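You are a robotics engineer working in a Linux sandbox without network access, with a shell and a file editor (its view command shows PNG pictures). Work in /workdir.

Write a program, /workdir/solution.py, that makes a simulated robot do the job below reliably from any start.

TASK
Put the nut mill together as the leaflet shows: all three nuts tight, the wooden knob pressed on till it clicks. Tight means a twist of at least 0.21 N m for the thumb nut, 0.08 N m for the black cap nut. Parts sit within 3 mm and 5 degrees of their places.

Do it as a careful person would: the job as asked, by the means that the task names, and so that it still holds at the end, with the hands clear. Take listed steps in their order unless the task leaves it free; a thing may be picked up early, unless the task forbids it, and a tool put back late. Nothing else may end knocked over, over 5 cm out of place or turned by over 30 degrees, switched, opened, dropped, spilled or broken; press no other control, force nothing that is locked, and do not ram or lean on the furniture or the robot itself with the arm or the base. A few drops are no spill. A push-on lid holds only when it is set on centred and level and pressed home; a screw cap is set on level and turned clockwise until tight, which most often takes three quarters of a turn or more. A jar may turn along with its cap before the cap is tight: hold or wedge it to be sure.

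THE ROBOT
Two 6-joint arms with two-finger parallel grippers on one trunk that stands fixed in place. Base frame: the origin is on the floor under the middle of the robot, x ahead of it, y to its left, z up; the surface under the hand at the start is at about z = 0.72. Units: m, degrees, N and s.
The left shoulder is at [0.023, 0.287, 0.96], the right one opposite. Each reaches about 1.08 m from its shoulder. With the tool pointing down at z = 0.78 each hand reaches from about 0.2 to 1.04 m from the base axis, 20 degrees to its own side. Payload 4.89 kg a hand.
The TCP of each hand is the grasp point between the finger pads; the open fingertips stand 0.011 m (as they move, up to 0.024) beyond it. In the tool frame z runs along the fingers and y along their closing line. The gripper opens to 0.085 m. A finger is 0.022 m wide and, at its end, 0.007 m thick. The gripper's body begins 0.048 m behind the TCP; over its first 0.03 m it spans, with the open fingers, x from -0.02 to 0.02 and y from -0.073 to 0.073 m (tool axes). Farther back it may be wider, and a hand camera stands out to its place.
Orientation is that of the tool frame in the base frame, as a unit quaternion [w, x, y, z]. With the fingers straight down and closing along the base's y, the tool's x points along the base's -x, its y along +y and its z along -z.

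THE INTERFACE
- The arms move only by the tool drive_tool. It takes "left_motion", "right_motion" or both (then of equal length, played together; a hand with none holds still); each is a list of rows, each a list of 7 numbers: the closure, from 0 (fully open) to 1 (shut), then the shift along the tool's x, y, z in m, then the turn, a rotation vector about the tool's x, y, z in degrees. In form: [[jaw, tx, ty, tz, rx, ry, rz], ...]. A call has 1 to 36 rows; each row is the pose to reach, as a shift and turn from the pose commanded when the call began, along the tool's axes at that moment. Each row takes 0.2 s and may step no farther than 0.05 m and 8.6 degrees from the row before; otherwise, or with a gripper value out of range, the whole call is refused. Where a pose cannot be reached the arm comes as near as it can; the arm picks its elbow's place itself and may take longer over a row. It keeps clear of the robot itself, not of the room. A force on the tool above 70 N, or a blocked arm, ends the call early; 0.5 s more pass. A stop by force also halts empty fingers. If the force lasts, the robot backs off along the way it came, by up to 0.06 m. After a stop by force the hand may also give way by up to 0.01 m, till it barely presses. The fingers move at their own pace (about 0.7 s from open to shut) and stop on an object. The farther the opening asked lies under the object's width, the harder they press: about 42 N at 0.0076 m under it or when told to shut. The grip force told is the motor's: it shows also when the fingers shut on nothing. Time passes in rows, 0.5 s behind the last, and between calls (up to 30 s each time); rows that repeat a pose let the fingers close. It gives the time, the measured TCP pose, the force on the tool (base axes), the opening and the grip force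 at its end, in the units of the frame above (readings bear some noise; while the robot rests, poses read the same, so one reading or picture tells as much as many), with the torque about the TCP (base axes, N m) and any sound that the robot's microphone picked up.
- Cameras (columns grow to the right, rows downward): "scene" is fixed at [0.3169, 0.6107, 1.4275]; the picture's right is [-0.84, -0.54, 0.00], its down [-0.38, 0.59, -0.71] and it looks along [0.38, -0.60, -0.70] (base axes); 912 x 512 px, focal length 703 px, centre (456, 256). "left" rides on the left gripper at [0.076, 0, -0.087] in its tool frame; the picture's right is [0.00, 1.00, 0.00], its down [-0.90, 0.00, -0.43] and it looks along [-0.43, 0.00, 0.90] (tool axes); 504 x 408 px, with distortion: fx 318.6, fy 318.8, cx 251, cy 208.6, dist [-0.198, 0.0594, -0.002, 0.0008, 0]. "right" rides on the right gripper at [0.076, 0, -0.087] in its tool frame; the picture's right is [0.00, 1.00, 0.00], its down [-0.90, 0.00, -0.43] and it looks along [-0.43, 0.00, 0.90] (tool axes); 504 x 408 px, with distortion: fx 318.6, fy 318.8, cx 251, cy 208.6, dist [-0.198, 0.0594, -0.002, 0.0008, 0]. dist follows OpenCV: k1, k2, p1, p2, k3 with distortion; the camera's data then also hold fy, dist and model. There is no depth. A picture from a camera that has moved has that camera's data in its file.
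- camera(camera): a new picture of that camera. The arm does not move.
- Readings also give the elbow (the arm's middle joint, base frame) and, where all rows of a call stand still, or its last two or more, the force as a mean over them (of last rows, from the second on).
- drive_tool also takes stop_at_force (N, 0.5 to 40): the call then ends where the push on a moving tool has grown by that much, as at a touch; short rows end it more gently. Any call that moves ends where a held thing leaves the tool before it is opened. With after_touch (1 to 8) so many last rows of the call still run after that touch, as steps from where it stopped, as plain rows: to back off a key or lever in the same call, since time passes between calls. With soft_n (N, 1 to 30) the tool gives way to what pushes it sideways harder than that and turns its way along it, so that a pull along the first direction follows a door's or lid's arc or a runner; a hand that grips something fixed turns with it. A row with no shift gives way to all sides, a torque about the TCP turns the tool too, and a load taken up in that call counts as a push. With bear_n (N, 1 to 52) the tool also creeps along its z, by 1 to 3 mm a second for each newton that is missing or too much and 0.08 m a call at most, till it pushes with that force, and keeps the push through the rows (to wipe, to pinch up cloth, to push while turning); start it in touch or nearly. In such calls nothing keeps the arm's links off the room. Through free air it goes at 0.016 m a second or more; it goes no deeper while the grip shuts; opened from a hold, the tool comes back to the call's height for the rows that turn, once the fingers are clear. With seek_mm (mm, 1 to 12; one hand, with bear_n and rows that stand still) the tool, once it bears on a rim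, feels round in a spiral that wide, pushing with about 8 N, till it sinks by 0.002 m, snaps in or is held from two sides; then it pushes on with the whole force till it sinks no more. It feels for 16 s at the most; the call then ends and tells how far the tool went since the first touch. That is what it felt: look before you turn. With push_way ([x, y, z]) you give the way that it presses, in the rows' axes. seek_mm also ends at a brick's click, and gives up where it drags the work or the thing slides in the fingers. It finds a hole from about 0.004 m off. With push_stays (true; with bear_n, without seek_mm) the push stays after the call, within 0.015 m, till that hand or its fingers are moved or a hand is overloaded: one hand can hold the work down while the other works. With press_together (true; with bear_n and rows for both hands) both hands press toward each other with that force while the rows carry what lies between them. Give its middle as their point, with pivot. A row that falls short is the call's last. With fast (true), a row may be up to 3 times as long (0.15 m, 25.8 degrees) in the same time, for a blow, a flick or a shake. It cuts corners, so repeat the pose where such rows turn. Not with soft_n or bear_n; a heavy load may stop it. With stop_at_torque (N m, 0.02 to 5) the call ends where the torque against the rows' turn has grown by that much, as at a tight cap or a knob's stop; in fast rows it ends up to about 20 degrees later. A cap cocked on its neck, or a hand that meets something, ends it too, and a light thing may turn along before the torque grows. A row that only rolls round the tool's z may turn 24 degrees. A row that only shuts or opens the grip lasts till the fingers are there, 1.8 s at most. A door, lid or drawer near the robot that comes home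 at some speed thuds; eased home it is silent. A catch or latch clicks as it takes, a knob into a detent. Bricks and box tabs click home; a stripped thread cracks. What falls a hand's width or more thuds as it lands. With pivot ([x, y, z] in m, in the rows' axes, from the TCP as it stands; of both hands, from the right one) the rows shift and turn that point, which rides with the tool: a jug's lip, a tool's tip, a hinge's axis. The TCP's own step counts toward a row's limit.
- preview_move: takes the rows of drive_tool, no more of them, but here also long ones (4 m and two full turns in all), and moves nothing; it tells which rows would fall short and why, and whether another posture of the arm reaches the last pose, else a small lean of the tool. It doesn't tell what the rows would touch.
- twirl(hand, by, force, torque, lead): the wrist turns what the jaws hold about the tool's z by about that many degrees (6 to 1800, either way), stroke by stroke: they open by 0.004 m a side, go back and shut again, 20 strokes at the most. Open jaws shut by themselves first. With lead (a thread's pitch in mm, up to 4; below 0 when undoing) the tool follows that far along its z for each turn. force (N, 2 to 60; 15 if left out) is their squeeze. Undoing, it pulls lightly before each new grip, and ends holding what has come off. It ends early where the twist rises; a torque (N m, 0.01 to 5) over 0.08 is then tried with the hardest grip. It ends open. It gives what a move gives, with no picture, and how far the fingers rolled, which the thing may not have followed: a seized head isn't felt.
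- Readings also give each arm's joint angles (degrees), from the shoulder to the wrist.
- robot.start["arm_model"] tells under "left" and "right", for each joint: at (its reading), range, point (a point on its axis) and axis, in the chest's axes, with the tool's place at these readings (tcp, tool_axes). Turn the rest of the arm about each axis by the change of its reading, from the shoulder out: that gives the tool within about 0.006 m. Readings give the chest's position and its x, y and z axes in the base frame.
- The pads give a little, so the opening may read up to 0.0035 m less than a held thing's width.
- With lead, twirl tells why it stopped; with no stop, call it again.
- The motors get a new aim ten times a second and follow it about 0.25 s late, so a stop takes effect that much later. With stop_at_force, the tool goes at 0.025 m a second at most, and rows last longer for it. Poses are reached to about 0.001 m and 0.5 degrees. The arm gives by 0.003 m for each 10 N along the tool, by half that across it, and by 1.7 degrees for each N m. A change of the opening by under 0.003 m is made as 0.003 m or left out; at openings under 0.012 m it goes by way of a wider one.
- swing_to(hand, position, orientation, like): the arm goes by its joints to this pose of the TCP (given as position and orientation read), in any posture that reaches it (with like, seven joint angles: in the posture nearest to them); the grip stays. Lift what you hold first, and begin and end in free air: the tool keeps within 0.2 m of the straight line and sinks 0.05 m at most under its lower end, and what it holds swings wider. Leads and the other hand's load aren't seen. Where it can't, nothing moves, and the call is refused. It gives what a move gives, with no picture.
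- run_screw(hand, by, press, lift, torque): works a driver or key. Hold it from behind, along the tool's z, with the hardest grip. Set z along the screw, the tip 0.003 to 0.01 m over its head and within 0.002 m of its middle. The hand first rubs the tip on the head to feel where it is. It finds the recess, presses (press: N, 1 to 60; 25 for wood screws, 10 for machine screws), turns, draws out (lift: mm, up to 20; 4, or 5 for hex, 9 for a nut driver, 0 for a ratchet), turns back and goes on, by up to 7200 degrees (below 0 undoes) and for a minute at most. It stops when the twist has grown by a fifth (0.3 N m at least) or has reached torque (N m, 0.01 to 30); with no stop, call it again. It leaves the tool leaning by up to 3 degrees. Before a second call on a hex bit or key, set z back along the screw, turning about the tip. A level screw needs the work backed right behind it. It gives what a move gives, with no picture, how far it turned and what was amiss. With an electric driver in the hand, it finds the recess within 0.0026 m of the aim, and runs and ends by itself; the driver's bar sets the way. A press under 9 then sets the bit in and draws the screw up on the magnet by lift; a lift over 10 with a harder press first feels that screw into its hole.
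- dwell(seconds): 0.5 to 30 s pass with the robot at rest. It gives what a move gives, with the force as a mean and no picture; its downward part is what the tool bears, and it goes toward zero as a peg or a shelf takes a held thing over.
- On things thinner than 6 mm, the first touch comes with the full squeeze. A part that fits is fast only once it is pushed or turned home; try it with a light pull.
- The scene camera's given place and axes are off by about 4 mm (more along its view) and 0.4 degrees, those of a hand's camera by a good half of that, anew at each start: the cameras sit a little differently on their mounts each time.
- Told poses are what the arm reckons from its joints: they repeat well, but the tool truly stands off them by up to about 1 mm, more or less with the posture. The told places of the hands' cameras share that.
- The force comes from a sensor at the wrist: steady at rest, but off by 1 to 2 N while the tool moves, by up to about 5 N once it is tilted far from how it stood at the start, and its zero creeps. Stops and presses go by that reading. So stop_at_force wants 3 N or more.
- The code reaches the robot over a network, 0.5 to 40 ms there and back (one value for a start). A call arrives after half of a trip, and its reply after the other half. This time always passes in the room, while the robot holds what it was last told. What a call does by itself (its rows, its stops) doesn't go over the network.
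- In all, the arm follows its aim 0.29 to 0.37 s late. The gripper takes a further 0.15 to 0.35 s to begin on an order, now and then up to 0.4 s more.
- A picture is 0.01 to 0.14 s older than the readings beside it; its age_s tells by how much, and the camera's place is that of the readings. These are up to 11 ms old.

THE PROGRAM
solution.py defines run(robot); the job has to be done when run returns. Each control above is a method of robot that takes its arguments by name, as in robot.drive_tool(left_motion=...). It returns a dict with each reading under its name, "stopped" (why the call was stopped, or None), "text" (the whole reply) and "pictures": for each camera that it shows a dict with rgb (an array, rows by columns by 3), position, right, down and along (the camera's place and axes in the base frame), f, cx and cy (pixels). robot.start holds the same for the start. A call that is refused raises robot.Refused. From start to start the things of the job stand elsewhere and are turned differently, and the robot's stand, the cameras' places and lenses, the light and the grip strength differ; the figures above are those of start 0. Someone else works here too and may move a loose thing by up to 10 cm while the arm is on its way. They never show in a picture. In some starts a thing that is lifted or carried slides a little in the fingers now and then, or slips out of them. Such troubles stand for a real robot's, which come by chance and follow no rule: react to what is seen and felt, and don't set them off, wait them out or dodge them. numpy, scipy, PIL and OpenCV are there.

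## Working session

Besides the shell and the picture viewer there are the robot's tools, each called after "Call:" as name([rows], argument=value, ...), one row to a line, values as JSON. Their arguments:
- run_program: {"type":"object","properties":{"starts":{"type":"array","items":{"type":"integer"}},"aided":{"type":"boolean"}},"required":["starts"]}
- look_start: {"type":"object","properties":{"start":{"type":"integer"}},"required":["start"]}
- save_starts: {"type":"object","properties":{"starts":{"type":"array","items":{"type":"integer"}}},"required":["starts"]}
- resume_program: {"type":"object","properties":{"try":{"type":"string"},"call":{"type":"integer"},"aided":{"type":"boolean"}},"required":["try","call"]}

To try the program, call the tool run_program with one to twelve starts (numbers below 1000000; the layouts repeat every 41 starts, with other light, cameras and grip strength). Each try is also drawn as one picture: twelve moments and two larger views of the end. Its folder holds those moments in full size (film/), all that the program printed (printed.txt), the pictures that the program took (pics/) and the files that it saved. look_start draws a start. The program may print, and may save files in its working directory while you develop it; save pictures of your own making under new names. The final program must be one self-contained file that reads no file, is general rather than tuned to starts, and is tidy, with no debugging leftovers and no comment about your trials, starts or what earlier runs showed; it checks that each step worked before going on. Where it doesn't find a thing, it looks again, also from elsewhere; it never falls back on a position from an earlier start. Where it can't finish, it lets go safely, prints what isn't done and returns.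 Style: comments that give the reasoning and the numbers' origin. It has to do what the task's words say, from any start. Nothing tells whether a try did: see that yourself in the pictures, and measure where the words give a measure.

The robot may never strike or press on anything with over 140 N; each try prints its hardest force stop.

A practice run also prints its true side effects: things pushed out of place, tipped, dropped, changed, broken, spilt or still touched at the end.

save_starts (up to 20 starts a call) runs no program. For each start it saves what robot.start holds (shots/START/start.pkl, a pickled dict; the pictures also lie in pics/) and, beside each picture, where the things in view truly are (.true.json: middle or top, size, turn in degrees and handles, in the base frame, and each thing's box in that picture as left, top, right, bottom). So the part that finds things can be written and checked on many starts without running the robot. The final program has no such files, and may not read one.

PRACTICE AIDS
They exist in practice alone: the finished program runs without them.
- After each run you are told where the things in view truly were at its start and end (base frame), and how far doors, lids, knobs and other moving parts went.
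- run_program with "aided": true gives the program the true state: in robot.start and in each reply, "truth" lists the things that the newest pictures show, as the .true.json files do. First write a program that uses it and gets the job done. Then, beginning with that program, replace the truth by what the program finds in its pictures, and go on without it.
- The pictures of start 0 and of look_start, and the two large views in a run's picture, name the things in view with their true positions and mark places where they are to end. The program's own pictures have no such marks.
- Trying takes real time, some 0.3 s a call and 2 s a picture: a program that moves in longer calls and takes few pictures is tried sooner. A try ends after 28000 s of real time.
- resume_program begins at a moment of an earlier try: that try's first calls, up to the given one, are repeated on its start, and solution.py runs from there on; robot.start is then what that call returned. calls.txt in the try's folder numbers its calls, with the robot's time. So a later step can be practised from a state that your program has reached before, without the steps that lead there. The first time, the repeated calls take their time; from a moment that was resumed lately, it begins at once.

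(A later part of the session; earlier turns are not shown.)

Call:
run_program(starts=[124,125,127,128,134,141,144,145,146,154,160,163], aided=true)

```text
start 124: the program ran to its end; ended at 1731 s after 702 calls; force stops 0; side effects: none; picture: runs/022_start124/film.png
truly, at the start (base frame, m): mill body middle [0.747, -0.035, 0.805], turned -90.0 degrees; catch drawer middle [0.722, 0.187, 0.751], turned -85.0 degrees; grinding ring middle [0.622, 0.381, 0.74], turned -170.0 degrees; red hopper middle [0.792, 0.338, 0.754], turned -42.0 degrees; grinding shaft middle [0.598, 0.302, 0.735], turned 29.0 degrees; black bridge middle [0.766, -0.368, 0.74], turned -93.0 degrees; white bush middle [0.703, -0.179, 0.737], turned 22.0 degrees; blue collar middle [0.609, -0.158, 0.731], turned -120.0 degrees; mill crank middle [0.687, -0.388, 0.749], turned 92.0 degrees; thumb nut middle [0.795, -0.215, 0.735], turned 149.0 degrees; thumb nut middle [0.63, -0.314, 0.735], turned -77.0 degrees; black cap nut middle [0.613, -0.378, 0.738], turned -107.0 degrees; wooden knob middle [0.678, -0.236, 0.742], turned -109.0 degrees; hopper board middle [0.715, 0.271, 0.731], turned -85.0 degrees; mill parts board middle [0.696, -0.319, 0.728], turned -93.0 degrees; clear tub middle [0.95, 0.289, 0.747], turned -90.0 degrees
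truly, at the end (base frame, m): mill body middle [0.747, -0.034, 0.805], turned -90.0 degrees; catch drawer middle [0.725, -0.035, 0.755], turned -90.0 degrees; grinding ring middle [0.747, -0.034, 0.812], turned 91.0 degrees; red hopper middle [0.747, -0.035, 0.838], turned -66.0 degrees; grinding shaft middle [0.747, -0.035, 0.851], turned 177.0 degrees; black bridge middle [0.746, -0.034, 0.87], turned -90.0 degrees; white bush middle [0.747, -0.034, 0.875], turned 123.0 degrees; blue collar middle [0.747, -0.034, 0.89], turned -42.0 degrees; mill crank middle [0.747, -0.076, 0.908], turned -90.0 degrees; thumb nut middle [0.747, -0.097, 0.881], turned 136.0 degrees; thumb nut middle [0.747, 0.029, 0.881], turned -81.0 degrees; black cap nut middle [0.747, -0.035, 0.919], turned 70.0 degrees; wooden knob middle [0.746, -0.121, 0.923], turned -146.0 degrees; mill parts board middle [0.696, -0.319, 0.728], turned -93.0 degrees; hopper board middle [0.715, 0.271, 0.731], turned -85.0 degrees
truly, parts that move: kitchen scale tare button slides from 0 (shut) to 2 (open) mm: -0 at the start, -0 to -0 on the way, -0 at the end
test drops: bush grinding shaft
grinding shaft: test drop of the grinding shaft
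grinding shaft: the grinding shaft doesn't sit right
bush: test drop of the bush
The nut mill is put together.
t 1731

start 125: the program ran to its end; ended at 1453 s after 632 calls; force stops 0; side effects: none; picture: runs/022_start125/film.png
truly, at the start (base frame, m): mill body middle [0.839, -0.03, 0.805], turned -94.0 degrees; catch drawer middle [0.738, 0.179, 0.751], turned -93.0 degrees; grinding ring middle [0.695, 0.395, 0.737], turned -173.0 degrees; red hopper middle [0.892, 0.375, 0.752], turned -118.0 degrees; grinding shaft middle [0.878, 0.242, 0.737], turned 101.0 degrees; black bridge middle [0.863, -0.362, 0.74], turned -91.0 degrees; white bush middle [0.845, -0.223, 0.737], turned -144.0 degrees; blue collar middle [0.707, -0.428, 0.734], turned -18.0 degrees; mill crank middle [0.702, -0.273, 0.741], turned -167.0 degrees; thumb nut middle [0.726, -0.205, 0.735], turned -91.0 degrees; thumb nut middle [0.769, -0.472, 0.733], turned 123.0 degrees; black cap nut middle [0.697, -0.377, 0.738], turned 72.0 degrees; wooden knob middle [0.757, -0.346, 0.742], turned 171.0 degrees; hopper board middle [0.793, 0.244, 0.731], turned -94.0 degrees; mill parts board middle [0.791, -0.316, 0.728], turned -91.0 degrees
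truly, at the end (base frame, m): mill body middle [0.839, -0.03, 0.805], turned -94.0 degrees; catch drawer middle [0.817, -0.029, 0.755], turned -94.0 degrees; grinding ring middle [0.839, -0.03, 0.812], turned -95.0 degrees; red hopper middle [0.839, -0.03, 0.838], turned -121.0 degrees; grinding shaft middle [0.839, -0.03, 0.851], turned 179.0 degrees; black bridge middle [0.838, -0.03, 0.87], turned -94.0 degrees; white bush middle [0.839, -0.03, 0.875], turned -123.0 degrees; blue collar middle [0.839, -0.03, 0.89], turned 27.0 degrees; mill crank middle [0.836, -0.071, 0.908], turned -94.0 degrees; thumb nut middle [0.834, -0.093, 0.881], turned -98.0 degrees; thumb nut middle [0.843, 0.033, 0.881], turned 166.0 degrees; black cap nut middle [0.839, -0.03, 0.919], turned 163.0 degrees; wooden knob middle [0.833, -0.116, 0.923], turned -168.0 degrees
truly, parts that move: kitchen scale tare button slides from 0 (shut) to 2 (open) mm: -0 at the start, -0 to -0 on the way, -0 at the end
test drops: bush collar
bush: test drop of the bush
collar: test drop of the collar
knob: the right hand didn't get through: stopped in row 6 (right hand): the held thing left the tool; the commanded pose is now the measured one
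The nut mill is put together.
t 1453

start 127: the program ran to its end; ended at 1284 s after 580 calls; force stops 0; side effects: none; picture: runs/022_start127/film.png
truly, at the start (base frame, m): mill body middle [0.767, -0.14, 0.805], turned -92.0 degrees; catch drawer middle [0.694, 0.074, 0.751], turned -96.0 degrees; grinding ring middle [0.609, 0.265, 0.74], turned 43.0 degrees; red hopper middle [0.791, 0.207, 0.754], turned -147.0 degrees; grinding shaft middle [0.807, 0.087, 0.735], turned -133.0 degrees; black bridge middle [0.809, -0.454, 0.74], turned -87.0 degrees; white bush middle [0.741, -0.334, 0.737], turned -100.0 degrees; blue collar middle [0.65, -0.554, 0.734], turned -96.0 degrees; mill crank middle [0.742, -0.452, 0.749], turned -87.0 degrees; thumb nut middle [0.76, -0.552, 0.735], turned -143.0 degrees; thumb nut middle [0.623, -0.423, 0.732], turned 134.0 degrees; black cap nut middle [0.652, -0.327, 0.738], turned 29.0 degrees; wooden knob middle [0.681, -0.41, 0.742], turned 163.0 degrees; mill parts board middle [0.735, -0.412, 0.728], turned -87.0 degrees; hopper board middle [0.703, 0.159, 0.731], turned -96.0 degrees; flour scoop middle [0.9, -0.58, 0.736], turned -86.0 degrees
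truly, at the end (base frame, m): mill body middle [0.767, -0.14, 0.805], turned -93.0 degrees; catch drawer middle [0.745, -0.139, 0.755], turned -93.0 degrees; grinding ring middle [0.767, -0.14, 0.812], turned 87.0 degrees; red hopper middle [0.766, -0.14, 0.838], turned -149.0 degrees; grinding shaft middle [0.767, -0.141, 0.851], turned 92.0 degrees; black bridge middle [0.767, -0.14, 0.87], turned -93.0 degrees; white bush middle [0.767, -0.141, 0.875], turned -9.0 degrees; mill crank middle [0.766, -0.183, 0.908], turned -90.0 degrees; thumb nut middle [0.764, -0.203, 0.881], turned -160.0 degrees; thumb nut middle [0.77, -0.077, 0.881], turned 119.0 degrees; black cap nut middle [0.766, -0.142, 0.919], turned 38.0 degrees; wooden knob middle [0.766, -0.228, 0.922], turned 155.0 degrees; mill parts board middle [0.735, -0.412, 0.728], turned -87.0 degrees
truly, parts that move: kitchen scale tare button slides from 0 (shut) to 2 (open) mm: -0 at the start, -0 to -0 on the way, -0 at the end
test drops: cap nut collar
collar: test drop of the collar
cap nut: test drop of the cap nut
The nut mill is put together.
t 1284

start 128: the program ran to its end; ended at 1579 s after 657 calls; force stops 0; side effects: none; picture: runs/022_start128/film.png
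truly, at the start (base frame, m): mill body middle [0.698, -0.131, 0.805], turned -91.0 degrees; catch drawer middle [0.763, 0.044, 0.751], turned -86.0 degrees; grinding ring middle [0.602, 0.289, 0.737], turned 172.0 degrees; red hopper middle [0.792, 0.219, 0.754], turned 39.0 degrees; grinding shaft middle [0.641, 0.15, 0.798], turned -87.0 degrees; black bridge middle [0.794, -0.462, 0.74], turned -93.0 degrees; white bush middle [0.706, -0.338, 0.737], turned 105.0 degrees; blue collar middle [0.745, -0.555, 0.734], turned 164.0 degrees; mill crank middle [0.663, -0.509, 0.748], turned 179.0 degrees; thumb nut middle [0.811, -0.329, 0.735], turned 63.0 degrees; thumb nut middle [0.656, -0.566, 0.733], turned 75.0 degrees; black cap nut middle [0.733, -0.45, 0.738], turned -125.0 degrees; wooden knob middle [0.725, -0.248, 0.733], turned 80.0 degrees; mill parts board middle [0.724, -0.413, 0.728], turned -93.0 degrees; hopper board middle [0.708, 0.138, 0.731], turned -87.0 degrees
truly, at the end (base frame, m): mill body middle [0.698, -0.131, 0.805], turned -91.0 degrees; catch drawer middle [0.677, -0.131, 0.755], turned -91.0 degrees; grinding ring middle [0.699, -0.131, 0.812], turned 89.0 degrees; red hopper middle [0.698, -0.131, 0.838], turned 50.0 degrees; black bridge middle [0.698, -0.131, 0.87], turned -91.0 degrees; mill crank middle [0.699, -0.172, 0.908], turned -90.0 degrees; thumb nut middle [0.697, -0.194, 0.881], turned 52.0 degrees; thumb nut middle [0.699, -0.068, 0.881], turned 61.0 degrees; black cap nut middle [0.699, -0.132, 0.919], turned -26.0 degrees; wooden knob middle [0.699, -0.217, 0.923], turned -100.0 degrees; mill parts board middle [0.724, -0.413, 0.728], turned -93.0 degrees
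truly, parts that move: kitchen scale tare button slides from 0 (shut) to 2 (open) mm: -0 at the start, -0 to -0 on the way, -0 at the end; right box latch turns from 0 (shut) to 80 (open) degrees: 0 at the start, 0 to 0 on the way, 0 at the end
test drops: crank collar
collar: test drop of the collar
crank: test drop of the crank
The nut mill is put together.
t 1579

start 134: the program ran to its end; ended at 1431 s after 629 calls; force stops 0; side effects: none; picture: runs/022_start134/film.png
truly, at the start (base frame, m): mill body middle [0.711, 0.013, 0.805], turned 0.0 degrees; catch drawer middle [0.83, 0.223, 0.751], turned -31.0 degrees; grinding ring middle [0.688, 0.435, 0.74], turned 114.0 degrees; red hopper middle [0.803, 0.391, 0.754], turned -87.0 degrees; grinding shaft middle [0.686, 0.167, 0.737], turned 1.0 degrees; black bridge middle [0.827, -0.303, 0.74], turned -90.0 degrees; white bush middle [0.729, -0.216, 0.737], turned 172.0 degrees; blue collar middle [0.774, -0.198, 0.734], turned -133.0 degrees; mill crank middle [0.641, -0.245, 0.74], turned -114.0 degrees; thumb nut middle [0.711, -0.372, 0.735], turned -77.0 degrees; thumb nut middle [0.71, -0.098, 0.729], turned 3.0 degrees; black cap nut middle [0.832, -0.18, 0.738], turned -48.0 degrees; wooden knob middle [0.883, -0.11, 0.733], turned -8.0 degrees; hopper board middle [0.765, 0.298, 0.731], turned -87.0 degrees; mill parts board middle [0.755, -0.258, 0.728], turned -90.0 degrees
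truly, at the end (base frame, m): mill body middle [0.71, 0.013, 0.805], turned 0.0 degrees; catch drawer middle [0.711, -0.008, 0.755], turned 0.0 degrees; grinding ring middle [0.71, 0.014, 0.812], turned -179.0 degrees; red hopper middle [0.71, 0.014, 0.838], turned -83.0 degrees; grinding shaft middle [0.71, 0.014, 0.851], turned -87.0 degrees; black bridge middle [0.709, 0.014, 0.87], turned 0.0 degrees; white bush middle [0.71, 0.014, 0.875], turned -170.0 degrees; blue collar middle [0.71, 0.014, 0.89], turned -107.0 degrees; mill crank middle [0.751, 0.014, 0.908], turned 0.0 degrees; thumb nut middle [0.647, 0.013, 0.881], turned -90.0 degrees; thumb nut middle [0.773, 0.014, 0.881], turned -5.0 degrees; black cap nut middle [0.711, 0.014, 0.919], turned 42.0 degrees; wooden knob middle [0.796, 0.015, 0.923], turned 102.0 degrees
truly, parts that move: kitchen scale tare button slides from 0 (shut) to 2 (open) mm: -0 at the start, -0 to -0 on the way, -0 at the end
drawer: the bush isn't where it was
test drops: bush drawer
drawer: test drop of the bush
drawer: test drop of the drawer
The nut mill is put together.
t 1431

start 141: the program ran to its end; ended at 1729 s after 741 calls; force stops 0; side effects: none; picture: runs/022_start141/film.png
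truly, at the start (base frame, m): mill body middle [0.836, -0.07, 0.805], turned 11.0 degrees; catch drawer middle [0.889, 0.125, 0.751], turned 63.0 degrees; grinding ring middle [0.746, 0.275, 0.74], turned -68.0 degrees; red hopper middle [0.882, 0.286, 0.754], turned 62.0 degrees; grinding shaft middle [0.688, 0.194, 0.735], turned -33.0 degrees; black bridge middle [0.903, -0.381, 0.74], turned -84.0 degrees; white bush middle [0.759, -0.347, 0.737], turned -146.0 degrees; blue collar middle [0.743, -0.508, 0.731], turned 17.0 degrees; mill crank middle [0.84, -0.444, 0.748], turned 104.0 degrees; thumb nut middle [0.804, -0.219, 0.735], turned 100.0 degrees; thumb nut middle [0.857, -0.201, 0.735], turned -149.0 degrees; black cap nut middle [0.693, -0.254, 0.73], turned 112.0 degrees; wooden knob middle [0.755, -0.445, 0.741], turned 84.0 degrees; hopper board middle [0.815, 0.209, 0.731], turned -94.0 degrees
truly, at the end (base frame, m): mill body middle [0.835, -0.065, 0.805], turned 9.0 degrees; catch drawer middle [0.848, -0.141, 0.755], turned 9.0 degrees; grinding ring middle [0.835, -0.065, 0.812], turned 10.0 degrees; red hopper middle [0.835, -0.065, 0.838], turned 66.0 degrees; grinding shaft middle [0.835, -0.065, 0.851], turned -82.0 degrees; black bridge middle [0.835, -0.065, 0.87], turned -171.0 degrees; white bush middle [0.835, -0.065, 0.875], turned -133.0 degrees; blue collar middle [0.835, -0.065, 0.89], turned 20.0 degrees; mill crank middle [0.875, -0.057, 0.908], turned 11.0 degrees; thumb nut middle [0.773, -0.075, 0.881], turned 75.0 degrees; thumb nut middle [0.897, -0.055, 0.881], turned -158.0 degrees; black cap nut middle [0.835, -0.065, 0.919], turned 16.0 degrees; wooden knob middle [0.92, -0.048, 0.923], turned -84.0 degrees
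truly, parts that move: kitchen scale tare button slides from 0 (shut) to 2 (open) mm: -0 at the start, -0 to -0 on the way, -0 at the end
test drops: hopper bush
drawer: the drawer isn't shut
drawer: the drawer isn't shut
drawer: the drawer isn't shut
drawer: the drawer isn't shut
SKIPPED drawer
hopper: test drop of the hopper
bush: test drop of the bush
The nut mill is put together.
t 1728

start 144: the program ran to its end; ended at 1801 s after 644 calls; force stops 0; side effects: mill crank is still touched; picture: runs/022_start144/film.png
truly, at the start (base frame, m): mill body middle [0.782, -0.134, 0.805], turned 5.0 degrees; catch drawer middle [0.824, 0.08, 0.751], turned 54.0 degrees; grinding ring middle [0.683, 0.239, 0.74], turned 2.0 degrees; red hopper middle [0.842, 0.291, 0.751], turned 123.0 degrees; grinding shaft middle [0.678, 0.06, 0.739], turned 162.0 degrees; black bridge middle [0.827, -0.453, 0.74], turned -90.0 degrees; white bush middle [0.709, -0.47, 0.737], turned 31.0 degrees; blue collar middle [0.652, -0.496, 0.734], turned 174.0 degrees; mill crank middle [0.76, -0.448, 0.749], turned -90.0 degrees; thumb nut middle [0.695, -0.263, 0.735], turned 100.0 degrees; thumb nut middle [0.773, -0.565, 0.732], turned 60.0 degrees; black cap nut middle [0.852, -0.248, 0.735], turned -177.0 degrees; wooden knob middle [0.768, -0.321, 0.742], turned -94.0 degrees; mill parts board middle [0.755, -0.408, 0.728], turned -90.0 degrees; hopper board middle [0.754, 0.141, 0.731], turned -88.0 degrees
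truly, at the end (base frame, m): mill body middle [0.782, -0.134, 0.805], turned 5.0 degrees; catch drawer middle [0.785, -0.155, 0.755], turned 5.0 degrees; grinding ring middle [0.782, -0.134, 0.812], turned 5.0 degrees; red hopper middle [0.827, 0.332, 0.761], turned 132.0 degrees; grinding shaft middle [0.781, -0.134, 0.851], turned -98.0 degrees; black bridge middle [0.782, -0.134, 0.87], turned -175.0 degrees; white bush middle [0.781, -0.134, 0.875], turned 35.0 degrees; blue collar middle [0.781, -0.135, 0.89], turned -168.0 degrees; mill crank middle [0.739, -0.129, 0.906], turned 172.0 degrees; thumb nut middle [0.845, -0.128, 0.881], turned 89.0 degrees; thumb nut middle [0.719, -0.14, 0.881], turned 54.0 degrees; black cap nut middle [0.78, -0.135, 0.925], turned -83.0 degrees; wooden knob middle [0.739, 0.023, 0.741], turned 42.0 degrees; small zip bag middle [0.935, -0.098, 0.722]; small zip bag middle [0.93, -0.208, 0.722]; hopper board middle [0.754, 0.141, 0.731], turned -88.0 degrees
truly, parts that move: kitchen scale tare button slides from 0 (shut) to 2 (open) mm: -0 at the start, -0 to -0 on the way, -0 at the end
test drops: knob hopper
drawer: test drop of the knob
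hopper: test drop of the hopper
hopper: the hopper is not to be seen
hopper: the hopper is not to be seen
hopper: no grip suits the hopper
SKIPPED hopper
TIME CAP in cap nut
t 1801

start 145: the program ran to its end; ended at 1800 s after 799 calls; force stops 0; side effects: none; picture: runs/022_start145/film.png
truly, at the start (base frame, m): mill body middle [0.882, -0.075, 0.805], turned -2.0 degrees; catch drawer middle [0.837, 0.101, 0.751], turned -94.0 degrees; grinding ring middle [0.783, 0.29, 0.74], turned -4.0 degrees; red hopper middle [0.924, 0.338, 0.753], turned 151.0 degrees; grinding shaft middle [0.973, 0.165, 0.731], turned 109.0 degrees; black bridge middle [0.931, -0.445, 0.74], turned -100.0 degrees; white bush middle [0.726, -0.392, 0.729], turned -28.0 degrees; blue collar middle [0.802, -0.46, 0.734], turned -172.0 degrees; mill crank middle [0.866, -0.428, 0.749], turned -100.0 degrees; thumb nut middle [0.771, -0.241, 0.727], turned -136.0 degrees; thumb nut middle [0.769, -0.511, 0.735], turned 136.0 degrees; black cap nut middle [0.82, -0.382, 0.738], turned 80.0 degrees; wooden knob middle [0.938, -0.291, 0.742], turned -96.0 degrees; hopper board middle [0.844, 0.185, 0.731], turned -94.0 degrees; mill parts board middle [0.869, -0.388, 0.728], turned -100.0 degrees
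truly, at the end (base frame, m): mill body middle [0.882, -0.076, 0.805], turned -2.0 degrees; catch drawer middle [0.881, -0.098, 0.755], turned -2.0 degrees; grinding ring middle [0.882, -0.076, 0.812], turned -2.0 degrees; red hopper middle [0.883, -0.076, 0.838], turned 103.0 degrees; grinding shaft middle [0.882, -0.075, 0.851], turned -164.0 degrees; black bridge middle [0.882, -0.076, 0.87], turned 178.0 degrees; white bush middle [0.882, -0.076, 0.875], turned -47.0 degrees; blue collar middle [0.882, -0.075, 0.89], turned -180.0 degrees; mill crank middle [0.87, -0.035, 0.906], turned 106.0 degrees; thumb nut middle [0.945, -0.078, 0.881], turned -118.0 degrees; thumb nut middle [0.819, -0.074, 0.881], turned 127.0 degrees; black cap nut middle [0.882, -0.075, 0.921], turned 82.0 degrees; wooden knob middle [0.866, 0.223, 0.741], turned 128.0 degrees; small zip bag middle [1.035, -0.048, 0.722]; hopper board middle [0.843, 0.185, 0.731], turned -94.0 degrees; small zip bag middle [1.03, -0.158, 0.722]
truly, parts that move: kitchen scale tare button slides from 0 (shut) to 2 (open) mm: -0 at the start, -0 to -0 on the way, -0 at the end
drawer: the knob isn't where it was
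test drops: grinding ring bush
grinding ring: test drop of the grinding ring
hopper: the left hand didn't get through: stopped in row 6 (left hand): the held thing left the tool; the commanded pose is now the measured one
bush: test drop of the bush
TIME CAP in cap nut
t 1800

start 146: the program ran to its end; ended at 1801 s after 683 calls; force stops 0; side effects: mill knob on the floor; picture: runs/022_start146/film.png
truly, at the start (base frame, m): mill body middle [0.879, -0.125, 0.805], turned -92.0 degrees; catch drawer middle [0.852, 0.059, 0.751], turned -90.0 degrees; grinding ring middle [0.739, 0.161, 0.738], turned -99.0 degrees; red hopper middle [0.964, 0.243, 0.753], turned -77.0 degrees; grinding shaft middle [0.86, 0.183, 0.739], turned 110.0 degrees; black bridge middle [0.927, -0.453, 0.74], turned -90.0 degrees; white bush middle [0.974, -0.265, 0.732], turned 139.0 degrees; blue collar middle [0.834, -0.535, 0.734], turned 48.0 degrees; mill crank middle [0.86, -0.449, 0.749], turned -90.0 degrees; thumb nut middle [0.74, -0.504, 0.729], turned -42.0 degrees; thumb nut middle [0.739, -0.374, 0.731], turned 172.0 degrees; black cap nut middle [0.813, -0.472, 0.738], turned 124.0 degrees; wooden knob middle [0.792, -0.406, 0.742], turned -76.0 degrees
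truly, at the end (base frame, m): mill body middle [0.878, -0.124, 0.805], turned -91.0 degrees; catch drawer middle [0.856, -0.123, 0.755], turned -91.0 degrees; grinding ring middle [0.878, -0.124, 0.812], turned -92.0 degrees; red hopper middle [0.878, -0.124, 0.838], turned -93.0 degrees; grinding shaft middle [0.879, -0.124, 0.851], turned -6.0 degrees; black bridge middle [0.879, -0.124, 0.87], turned -91.0 degrees; white bush middle [0.879, -0.124, 0.875], turned 149.0 degrees; blue collar middle [0.879, -0.124, 0.89], turned 59.0 degrees; mill crank middle [0.875, -0.165, 0.908], turned -96.0 degrees; thumb nut middle [0.879, -0.061, 0.881], turned -138.0 degrees; thumb nut middle [0.877, -0.187, 0.881], turned 109.0 degrees; black cap nut middle [0.879, -0.125, 0.919], turned 121.0 degrees; wooden knob middle [0.015, -1.151, 0.013], turned -7.0 degrees; small zip bag middle [1.03, -0.208, 0.722]; small zip bag middle [1.035, -0.098, 0.722]; small zip bag middle [1.032, -0.318, 0.722]
truly, parts that move: kitchen scale tare button slides from 0 (shut) to 2 (open) mm: -0 at the start, -0 to -0 on the way, -0 at the end
test drops: thumb nut knob
first thumb nut: test drop of the thumb nut
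knob: test drop of the knob
knob: the knob doesn't sit right
knob: the knob is not to be seen
TIME CAP in knob
t 1801

start 154: the program ran to its end; ended at 1424 s after 613 calls; force stops 0; side effects: none; picture: runs/022_start154/film.png
truly, at the start (base frame, m): mill body middle [0.755, -0.003, 0.805], turned 14.0 degrees; catch drawer middle [0.749, 0.198, 0.751], turned -91.0 degrees; grinding ring middle [0.643, 0.383, 0.739], turned -178.0 degrees; red hopper middle [0.822, 0.337, 0.754], turned 19.0 degrees; grinding shaft middle [0.635, 0.164, 0.731], turned -169.0 degrees; black bridge middle [0.849, -0.318, 0.74], turned -86.0 degrees; white bush middle [0.766, -0.207, 0.737], turned 102.0 degrees; blue collar middle [0.657, -0.152, 0.732], turned 20.0 degrees; mill crank middle [0.782, -0.317, 0.749], turned -86.0 degrees; thumb nut middle [0.757, -0.152, 0.735], turned 45.0 degrees; thumb nut middle [0.736, -0.33, 0.735], turned -66.0 degrees; black cap nut middle [0.773, -0.438, 0.735], turned -27.0 degrees; wooden knob middle [0.855, -0.186, 0.741], turned 9.0 degrees; hopper board middle [0.751, 0.283, 0.731], turned -91.0 degrees; mill parts board middle [0.775, -0.277, 0.728], turned -87.0 degrees
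truly, at the end (base frame, m): mill body middle [0.754, -0.003, 0.805], turned 15.0 degrees; catch drawer middle [0.76, -0.024, 0.755], turned 15.0 degrees; grinding ring middle [0.754, -0.003, 0.812], turned -166.0 degrees; red hopper middle [0.756, -0.002, 0.838], turned 11.0 degrees; grinding shaft middle [0.754, -0.003, 0.851], turned 107.0 degrees; black bridge middle [0.754, -0.002, 0.87], turned -166.0 degrees; white bush middle [0.755, -0.003, 0.875], turned 119.0 degrees; blue collar middle [0.755, -0.003, 0.89], turned 30.0 degrees; mill crank middle [0.794, 0.008, 0.908], turned 15.0 degrees; thumb nut middle [0.693, -0.019, 0.881], turned 27.0 degrees; thumb nut middle [0.815, 0.013, 0.881], turned -77.0 degrees; black cap nut middle [0.755, -0.003, 0.919], turned 57.0 degrees; wooden knob middle [0.838, 0.019, 0.923], turned 128.0 degrees
truly, parts that move: kitchen scale tare button slides from 0 (shut) to 2 (open) mm: -0 at the start, -0 to -0 on the way, -0 at the end
test drops: cap nut thumb nut
drawer: test drop of the thumb nut
cap nut: test drop of the cap nut
The nut mill is put together.
t 1424

start 160: the program ran to its end; ended at 1348 s after 570 calls; force stops 0; side effects: none; picture: runs/022_start160/film.png
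truly, at the start (base frame, m): mill body middle [0.667, -0.127, 0.805], turned 6.0 degrees; catch drawer middle [0.786, 0.104, 0.751], turned -88.0 degrees; grinding ring middle [0.614, 0.302, 0.737], turned 88.0 degrees; red hopper middle [0.807, 0.297, 0.751], turned -99.0 degrees; grinding shaft middle [0.76, -0.007, 0.735], turned 115.0 degrees; black bridge middle [0.797, -0.468, 0.74], turned -87.0 degrees; white bush middle [0.685, -0.369, 0.737], turned 5.0 degrees; blue collar middle [0.594, -0.388, 0.726], turned 44.0 degrees; mill crank middle [0.663, -0.471, 0.741], turned 1.0 degrees; thumb nut middle [0.623, -0.298, 0.735], turned 139.0 degrees; thumb nut middle [0.752, -0.552, 0.735], turned -148.0 degrees; black cap nut middle [0.616, -0.542, 0.736], turned -154.0 degrees; wooden knob middle [0.754, -0.336, 0.742], turned 54.0 degrees; hopper board middle [0.711, 0.144, 0.731], turned -92.0 degrees; mill parts board middle [0.723, -0.428, 0.728], turned -87.0 degrees
truly, at the end (base frame, m): mill body middle [0.667, -0.127, 0.805], turned 6.0 degrees; catch drawer middle [0.67, -0.149, 0.755], turned 6.0 degrees; grinding ring middle [0.667, -0.128, 0.812], turned 6.0 degrees; red hopper middle [0.668, -0.129, 0.838], turned -95.0 degrees; grinding shaft middle [0.668, -0.127, 0.851], turned -175.0 degrees; black bridge middle [0.667, -0.127, 0.87], turned -174.0 degrees; white bush middle [0.668, -0.127, 0.875], turned 18.0 degrees; blue collar middle [0.668, -0.126, 0.89], turned 42.0 degrees; mill crank middle [0.709, -0.121, 0.908], turned 8.0 degrees; thumb nut middle [0.605, -0.134, 0.881], turned 149.0 degrees; thumb nut middle [0.73, -0.12, 0.881], turned -155.0 degrees; black cap nut middle [0.668, -0.127, 0.919], turned -154.0 degrees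; wooden knob middle [0.754, -0.115, 0.923], turned -27.0 degrees; mill parts board middle [0.723, -0.428, 0.728], turned -87.0 degrees
truly, parts that move: kitchen scale tare button slides from 0 (shut) to 2 (open) mm: -0 at the start, -0 to -0 on the way, -0 at the end
test drops: grinding shaft bush
grinding shaft: test drop of the grinding shaft
bush: test drop of the bush
The nut mill is put together.
t 1348

start 163: the program ran to its end; ended at 1241 s after 551 calls; force stops 0; side effects: none; picture: runs/022_start163/film.png
truly, at the start (base frame, m): mill body middle [0.773, -0.028, 0.805], turned -175.0 degrees; catch drawer middle [0.879, 0.237, 0.751], turned -166.0 degrees; grinding ring middle [0.71, 0.374, 0.74], turned 23.0 degrees; red hopper middle [0.843, 0.395, 0.754], turned 80.0 degrees; grinding shaft middle [0.764, 0.281, 0.739], turned 17.0 degrees; black bridge middle [0.886, -0.344, 0.74], turned -93.0 degrees; white bush middle [0.883, -0.162, 0.737], turned 135.0 degrees; blue collar middle [0.78, -0.395, 0.734], turned 116.0 degrees; mill crank middle [0.702, -0.207, 0.733], turned -90.0 degrees; thumb nut middle [0.772, -0.161, 0.735], turned 5.0 degrees; thumb nut middle [0.776, -0.262, 0.735], turned 78.0 degrees; black cap nut middle [0.719, -0.447, 0.736], turned 157.0 degrees; wooden knob middle [0.843, -0.346, 0.742], turned -5.0 degrees; mill parts board middle [0.816, -0.295, 0.728], turned -93.0 degrees; hopper board middle [0.8, 0.274, 0.731], turned -94.0 degrees
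truly, at the end (base frame, m): mill body middle [0.773, -0.029, 0.805], turned -175.0 degrees; catch drawer middle [0.772, -0.007, 0.755], turned -175.0 degrees; grinding ring middle [0.773, -0.028, 0.812], turned 4.0 degrees; red hopper middle [0.773, -0.028, 0.838], turned 86.0 degrees; grinding shaft middle [0.773, -0.028, 0.851], turned -86.0 degrees; black bridge middle [0.773, -0.029, 0.87], turned -175.0 degrees; white bush middle [0.773, -0.029, 0.875], turned 148.0 degrees; blue collar middle [0.773, -0.028, 0.89], turned 130.0 degrees; mill crank middle [0.732, -0.033, 0.908], turned -174.0 degrees; thumb nut middle [0.71, -0.034, 0.881], turned 4.0 degrees; thumb nut middle [0.836, -0.023, 0.881], turned 64.0 degrees; black cap nut middle [0.773, -0.028, 0.919], turned 59.0 degrees; wooden knob middle [0.687, -0.037, 0.923], turned 1.0 degrees
truly, parts that move: kitchen scale tare button slides from 0 (shut) to 2 (open) mm: -0 at the start, -0 to -0 on the way, -0 at the end
test drops: grinding ring crank
grinding ring: test drop of the grinding ring
crank: test drop of the crank
The nut mill is put together.
t 1241
```

```bash
cd /workdir; ls; wc -l src/*.py; ls runs | grep 022
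```

```text
__pycache__
build.sh
colours.pkl
dev
devlib.py
e1.py
e2.py
ed.py
m1.log
meas.py
mem.log
memlog.sh
mock.py
mock_old.py
mont.py
par.sh
pics
runs
s55.py
shots
solution.py
src
src_021
start0
t1.py
t10.py
t11.py
t12.py
t13.py
t14.py
t15.py
t16.py
t17.py
t2.py
t20.py
t21.py
t3.py
t30.py
t31.py
t32.py
t33.py
t34.py
t35.py
t36.py
t37.py
t38.py
t39.py
t4.py
t40.py
t41.py
t42.py
t43.py
t44.py
t45.py
t46.py
t47.py
t48.py
t49.py
t5.py
t50.py
t51.py
t52.py
t53.py
t54.py
t55.py
t56.py
t57.py
t58.py
t59.py
t6.py
t7.py
t8.py
t9.py
tl.sh
tr.py
v
vl.py
(28 Dec 19:00) 90_job.py updated; batch 021 = aided 82,85,88,89,92,96,104,111,120,121
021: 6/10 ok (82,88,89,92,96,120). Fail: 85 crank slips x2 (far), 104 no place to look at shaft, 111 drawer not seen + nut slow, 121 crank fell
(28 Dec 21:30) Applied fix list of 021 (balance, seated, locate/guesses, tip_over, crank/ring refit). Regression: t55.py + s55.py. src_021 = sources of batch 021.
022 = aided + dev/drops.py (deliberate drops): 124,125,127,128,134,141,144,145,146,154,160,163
   357 src/10_solids.py
    84 src/20_shapes.py
   262 src/30_vision.py
   268 src/35_search.py
   137 src/40_arms.py
   129 src/50_room.py
   164 src/60_grips.py
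   255 src/70_bench.py
   362 src/80_handling.py
   379 src/90_job.py
  2397 total
022_start124
022_start125
022_start127
022_start128
022_start134
022_start141
022_start144
022_start145
022_start146
022_start154
022_start160
022_start163
```

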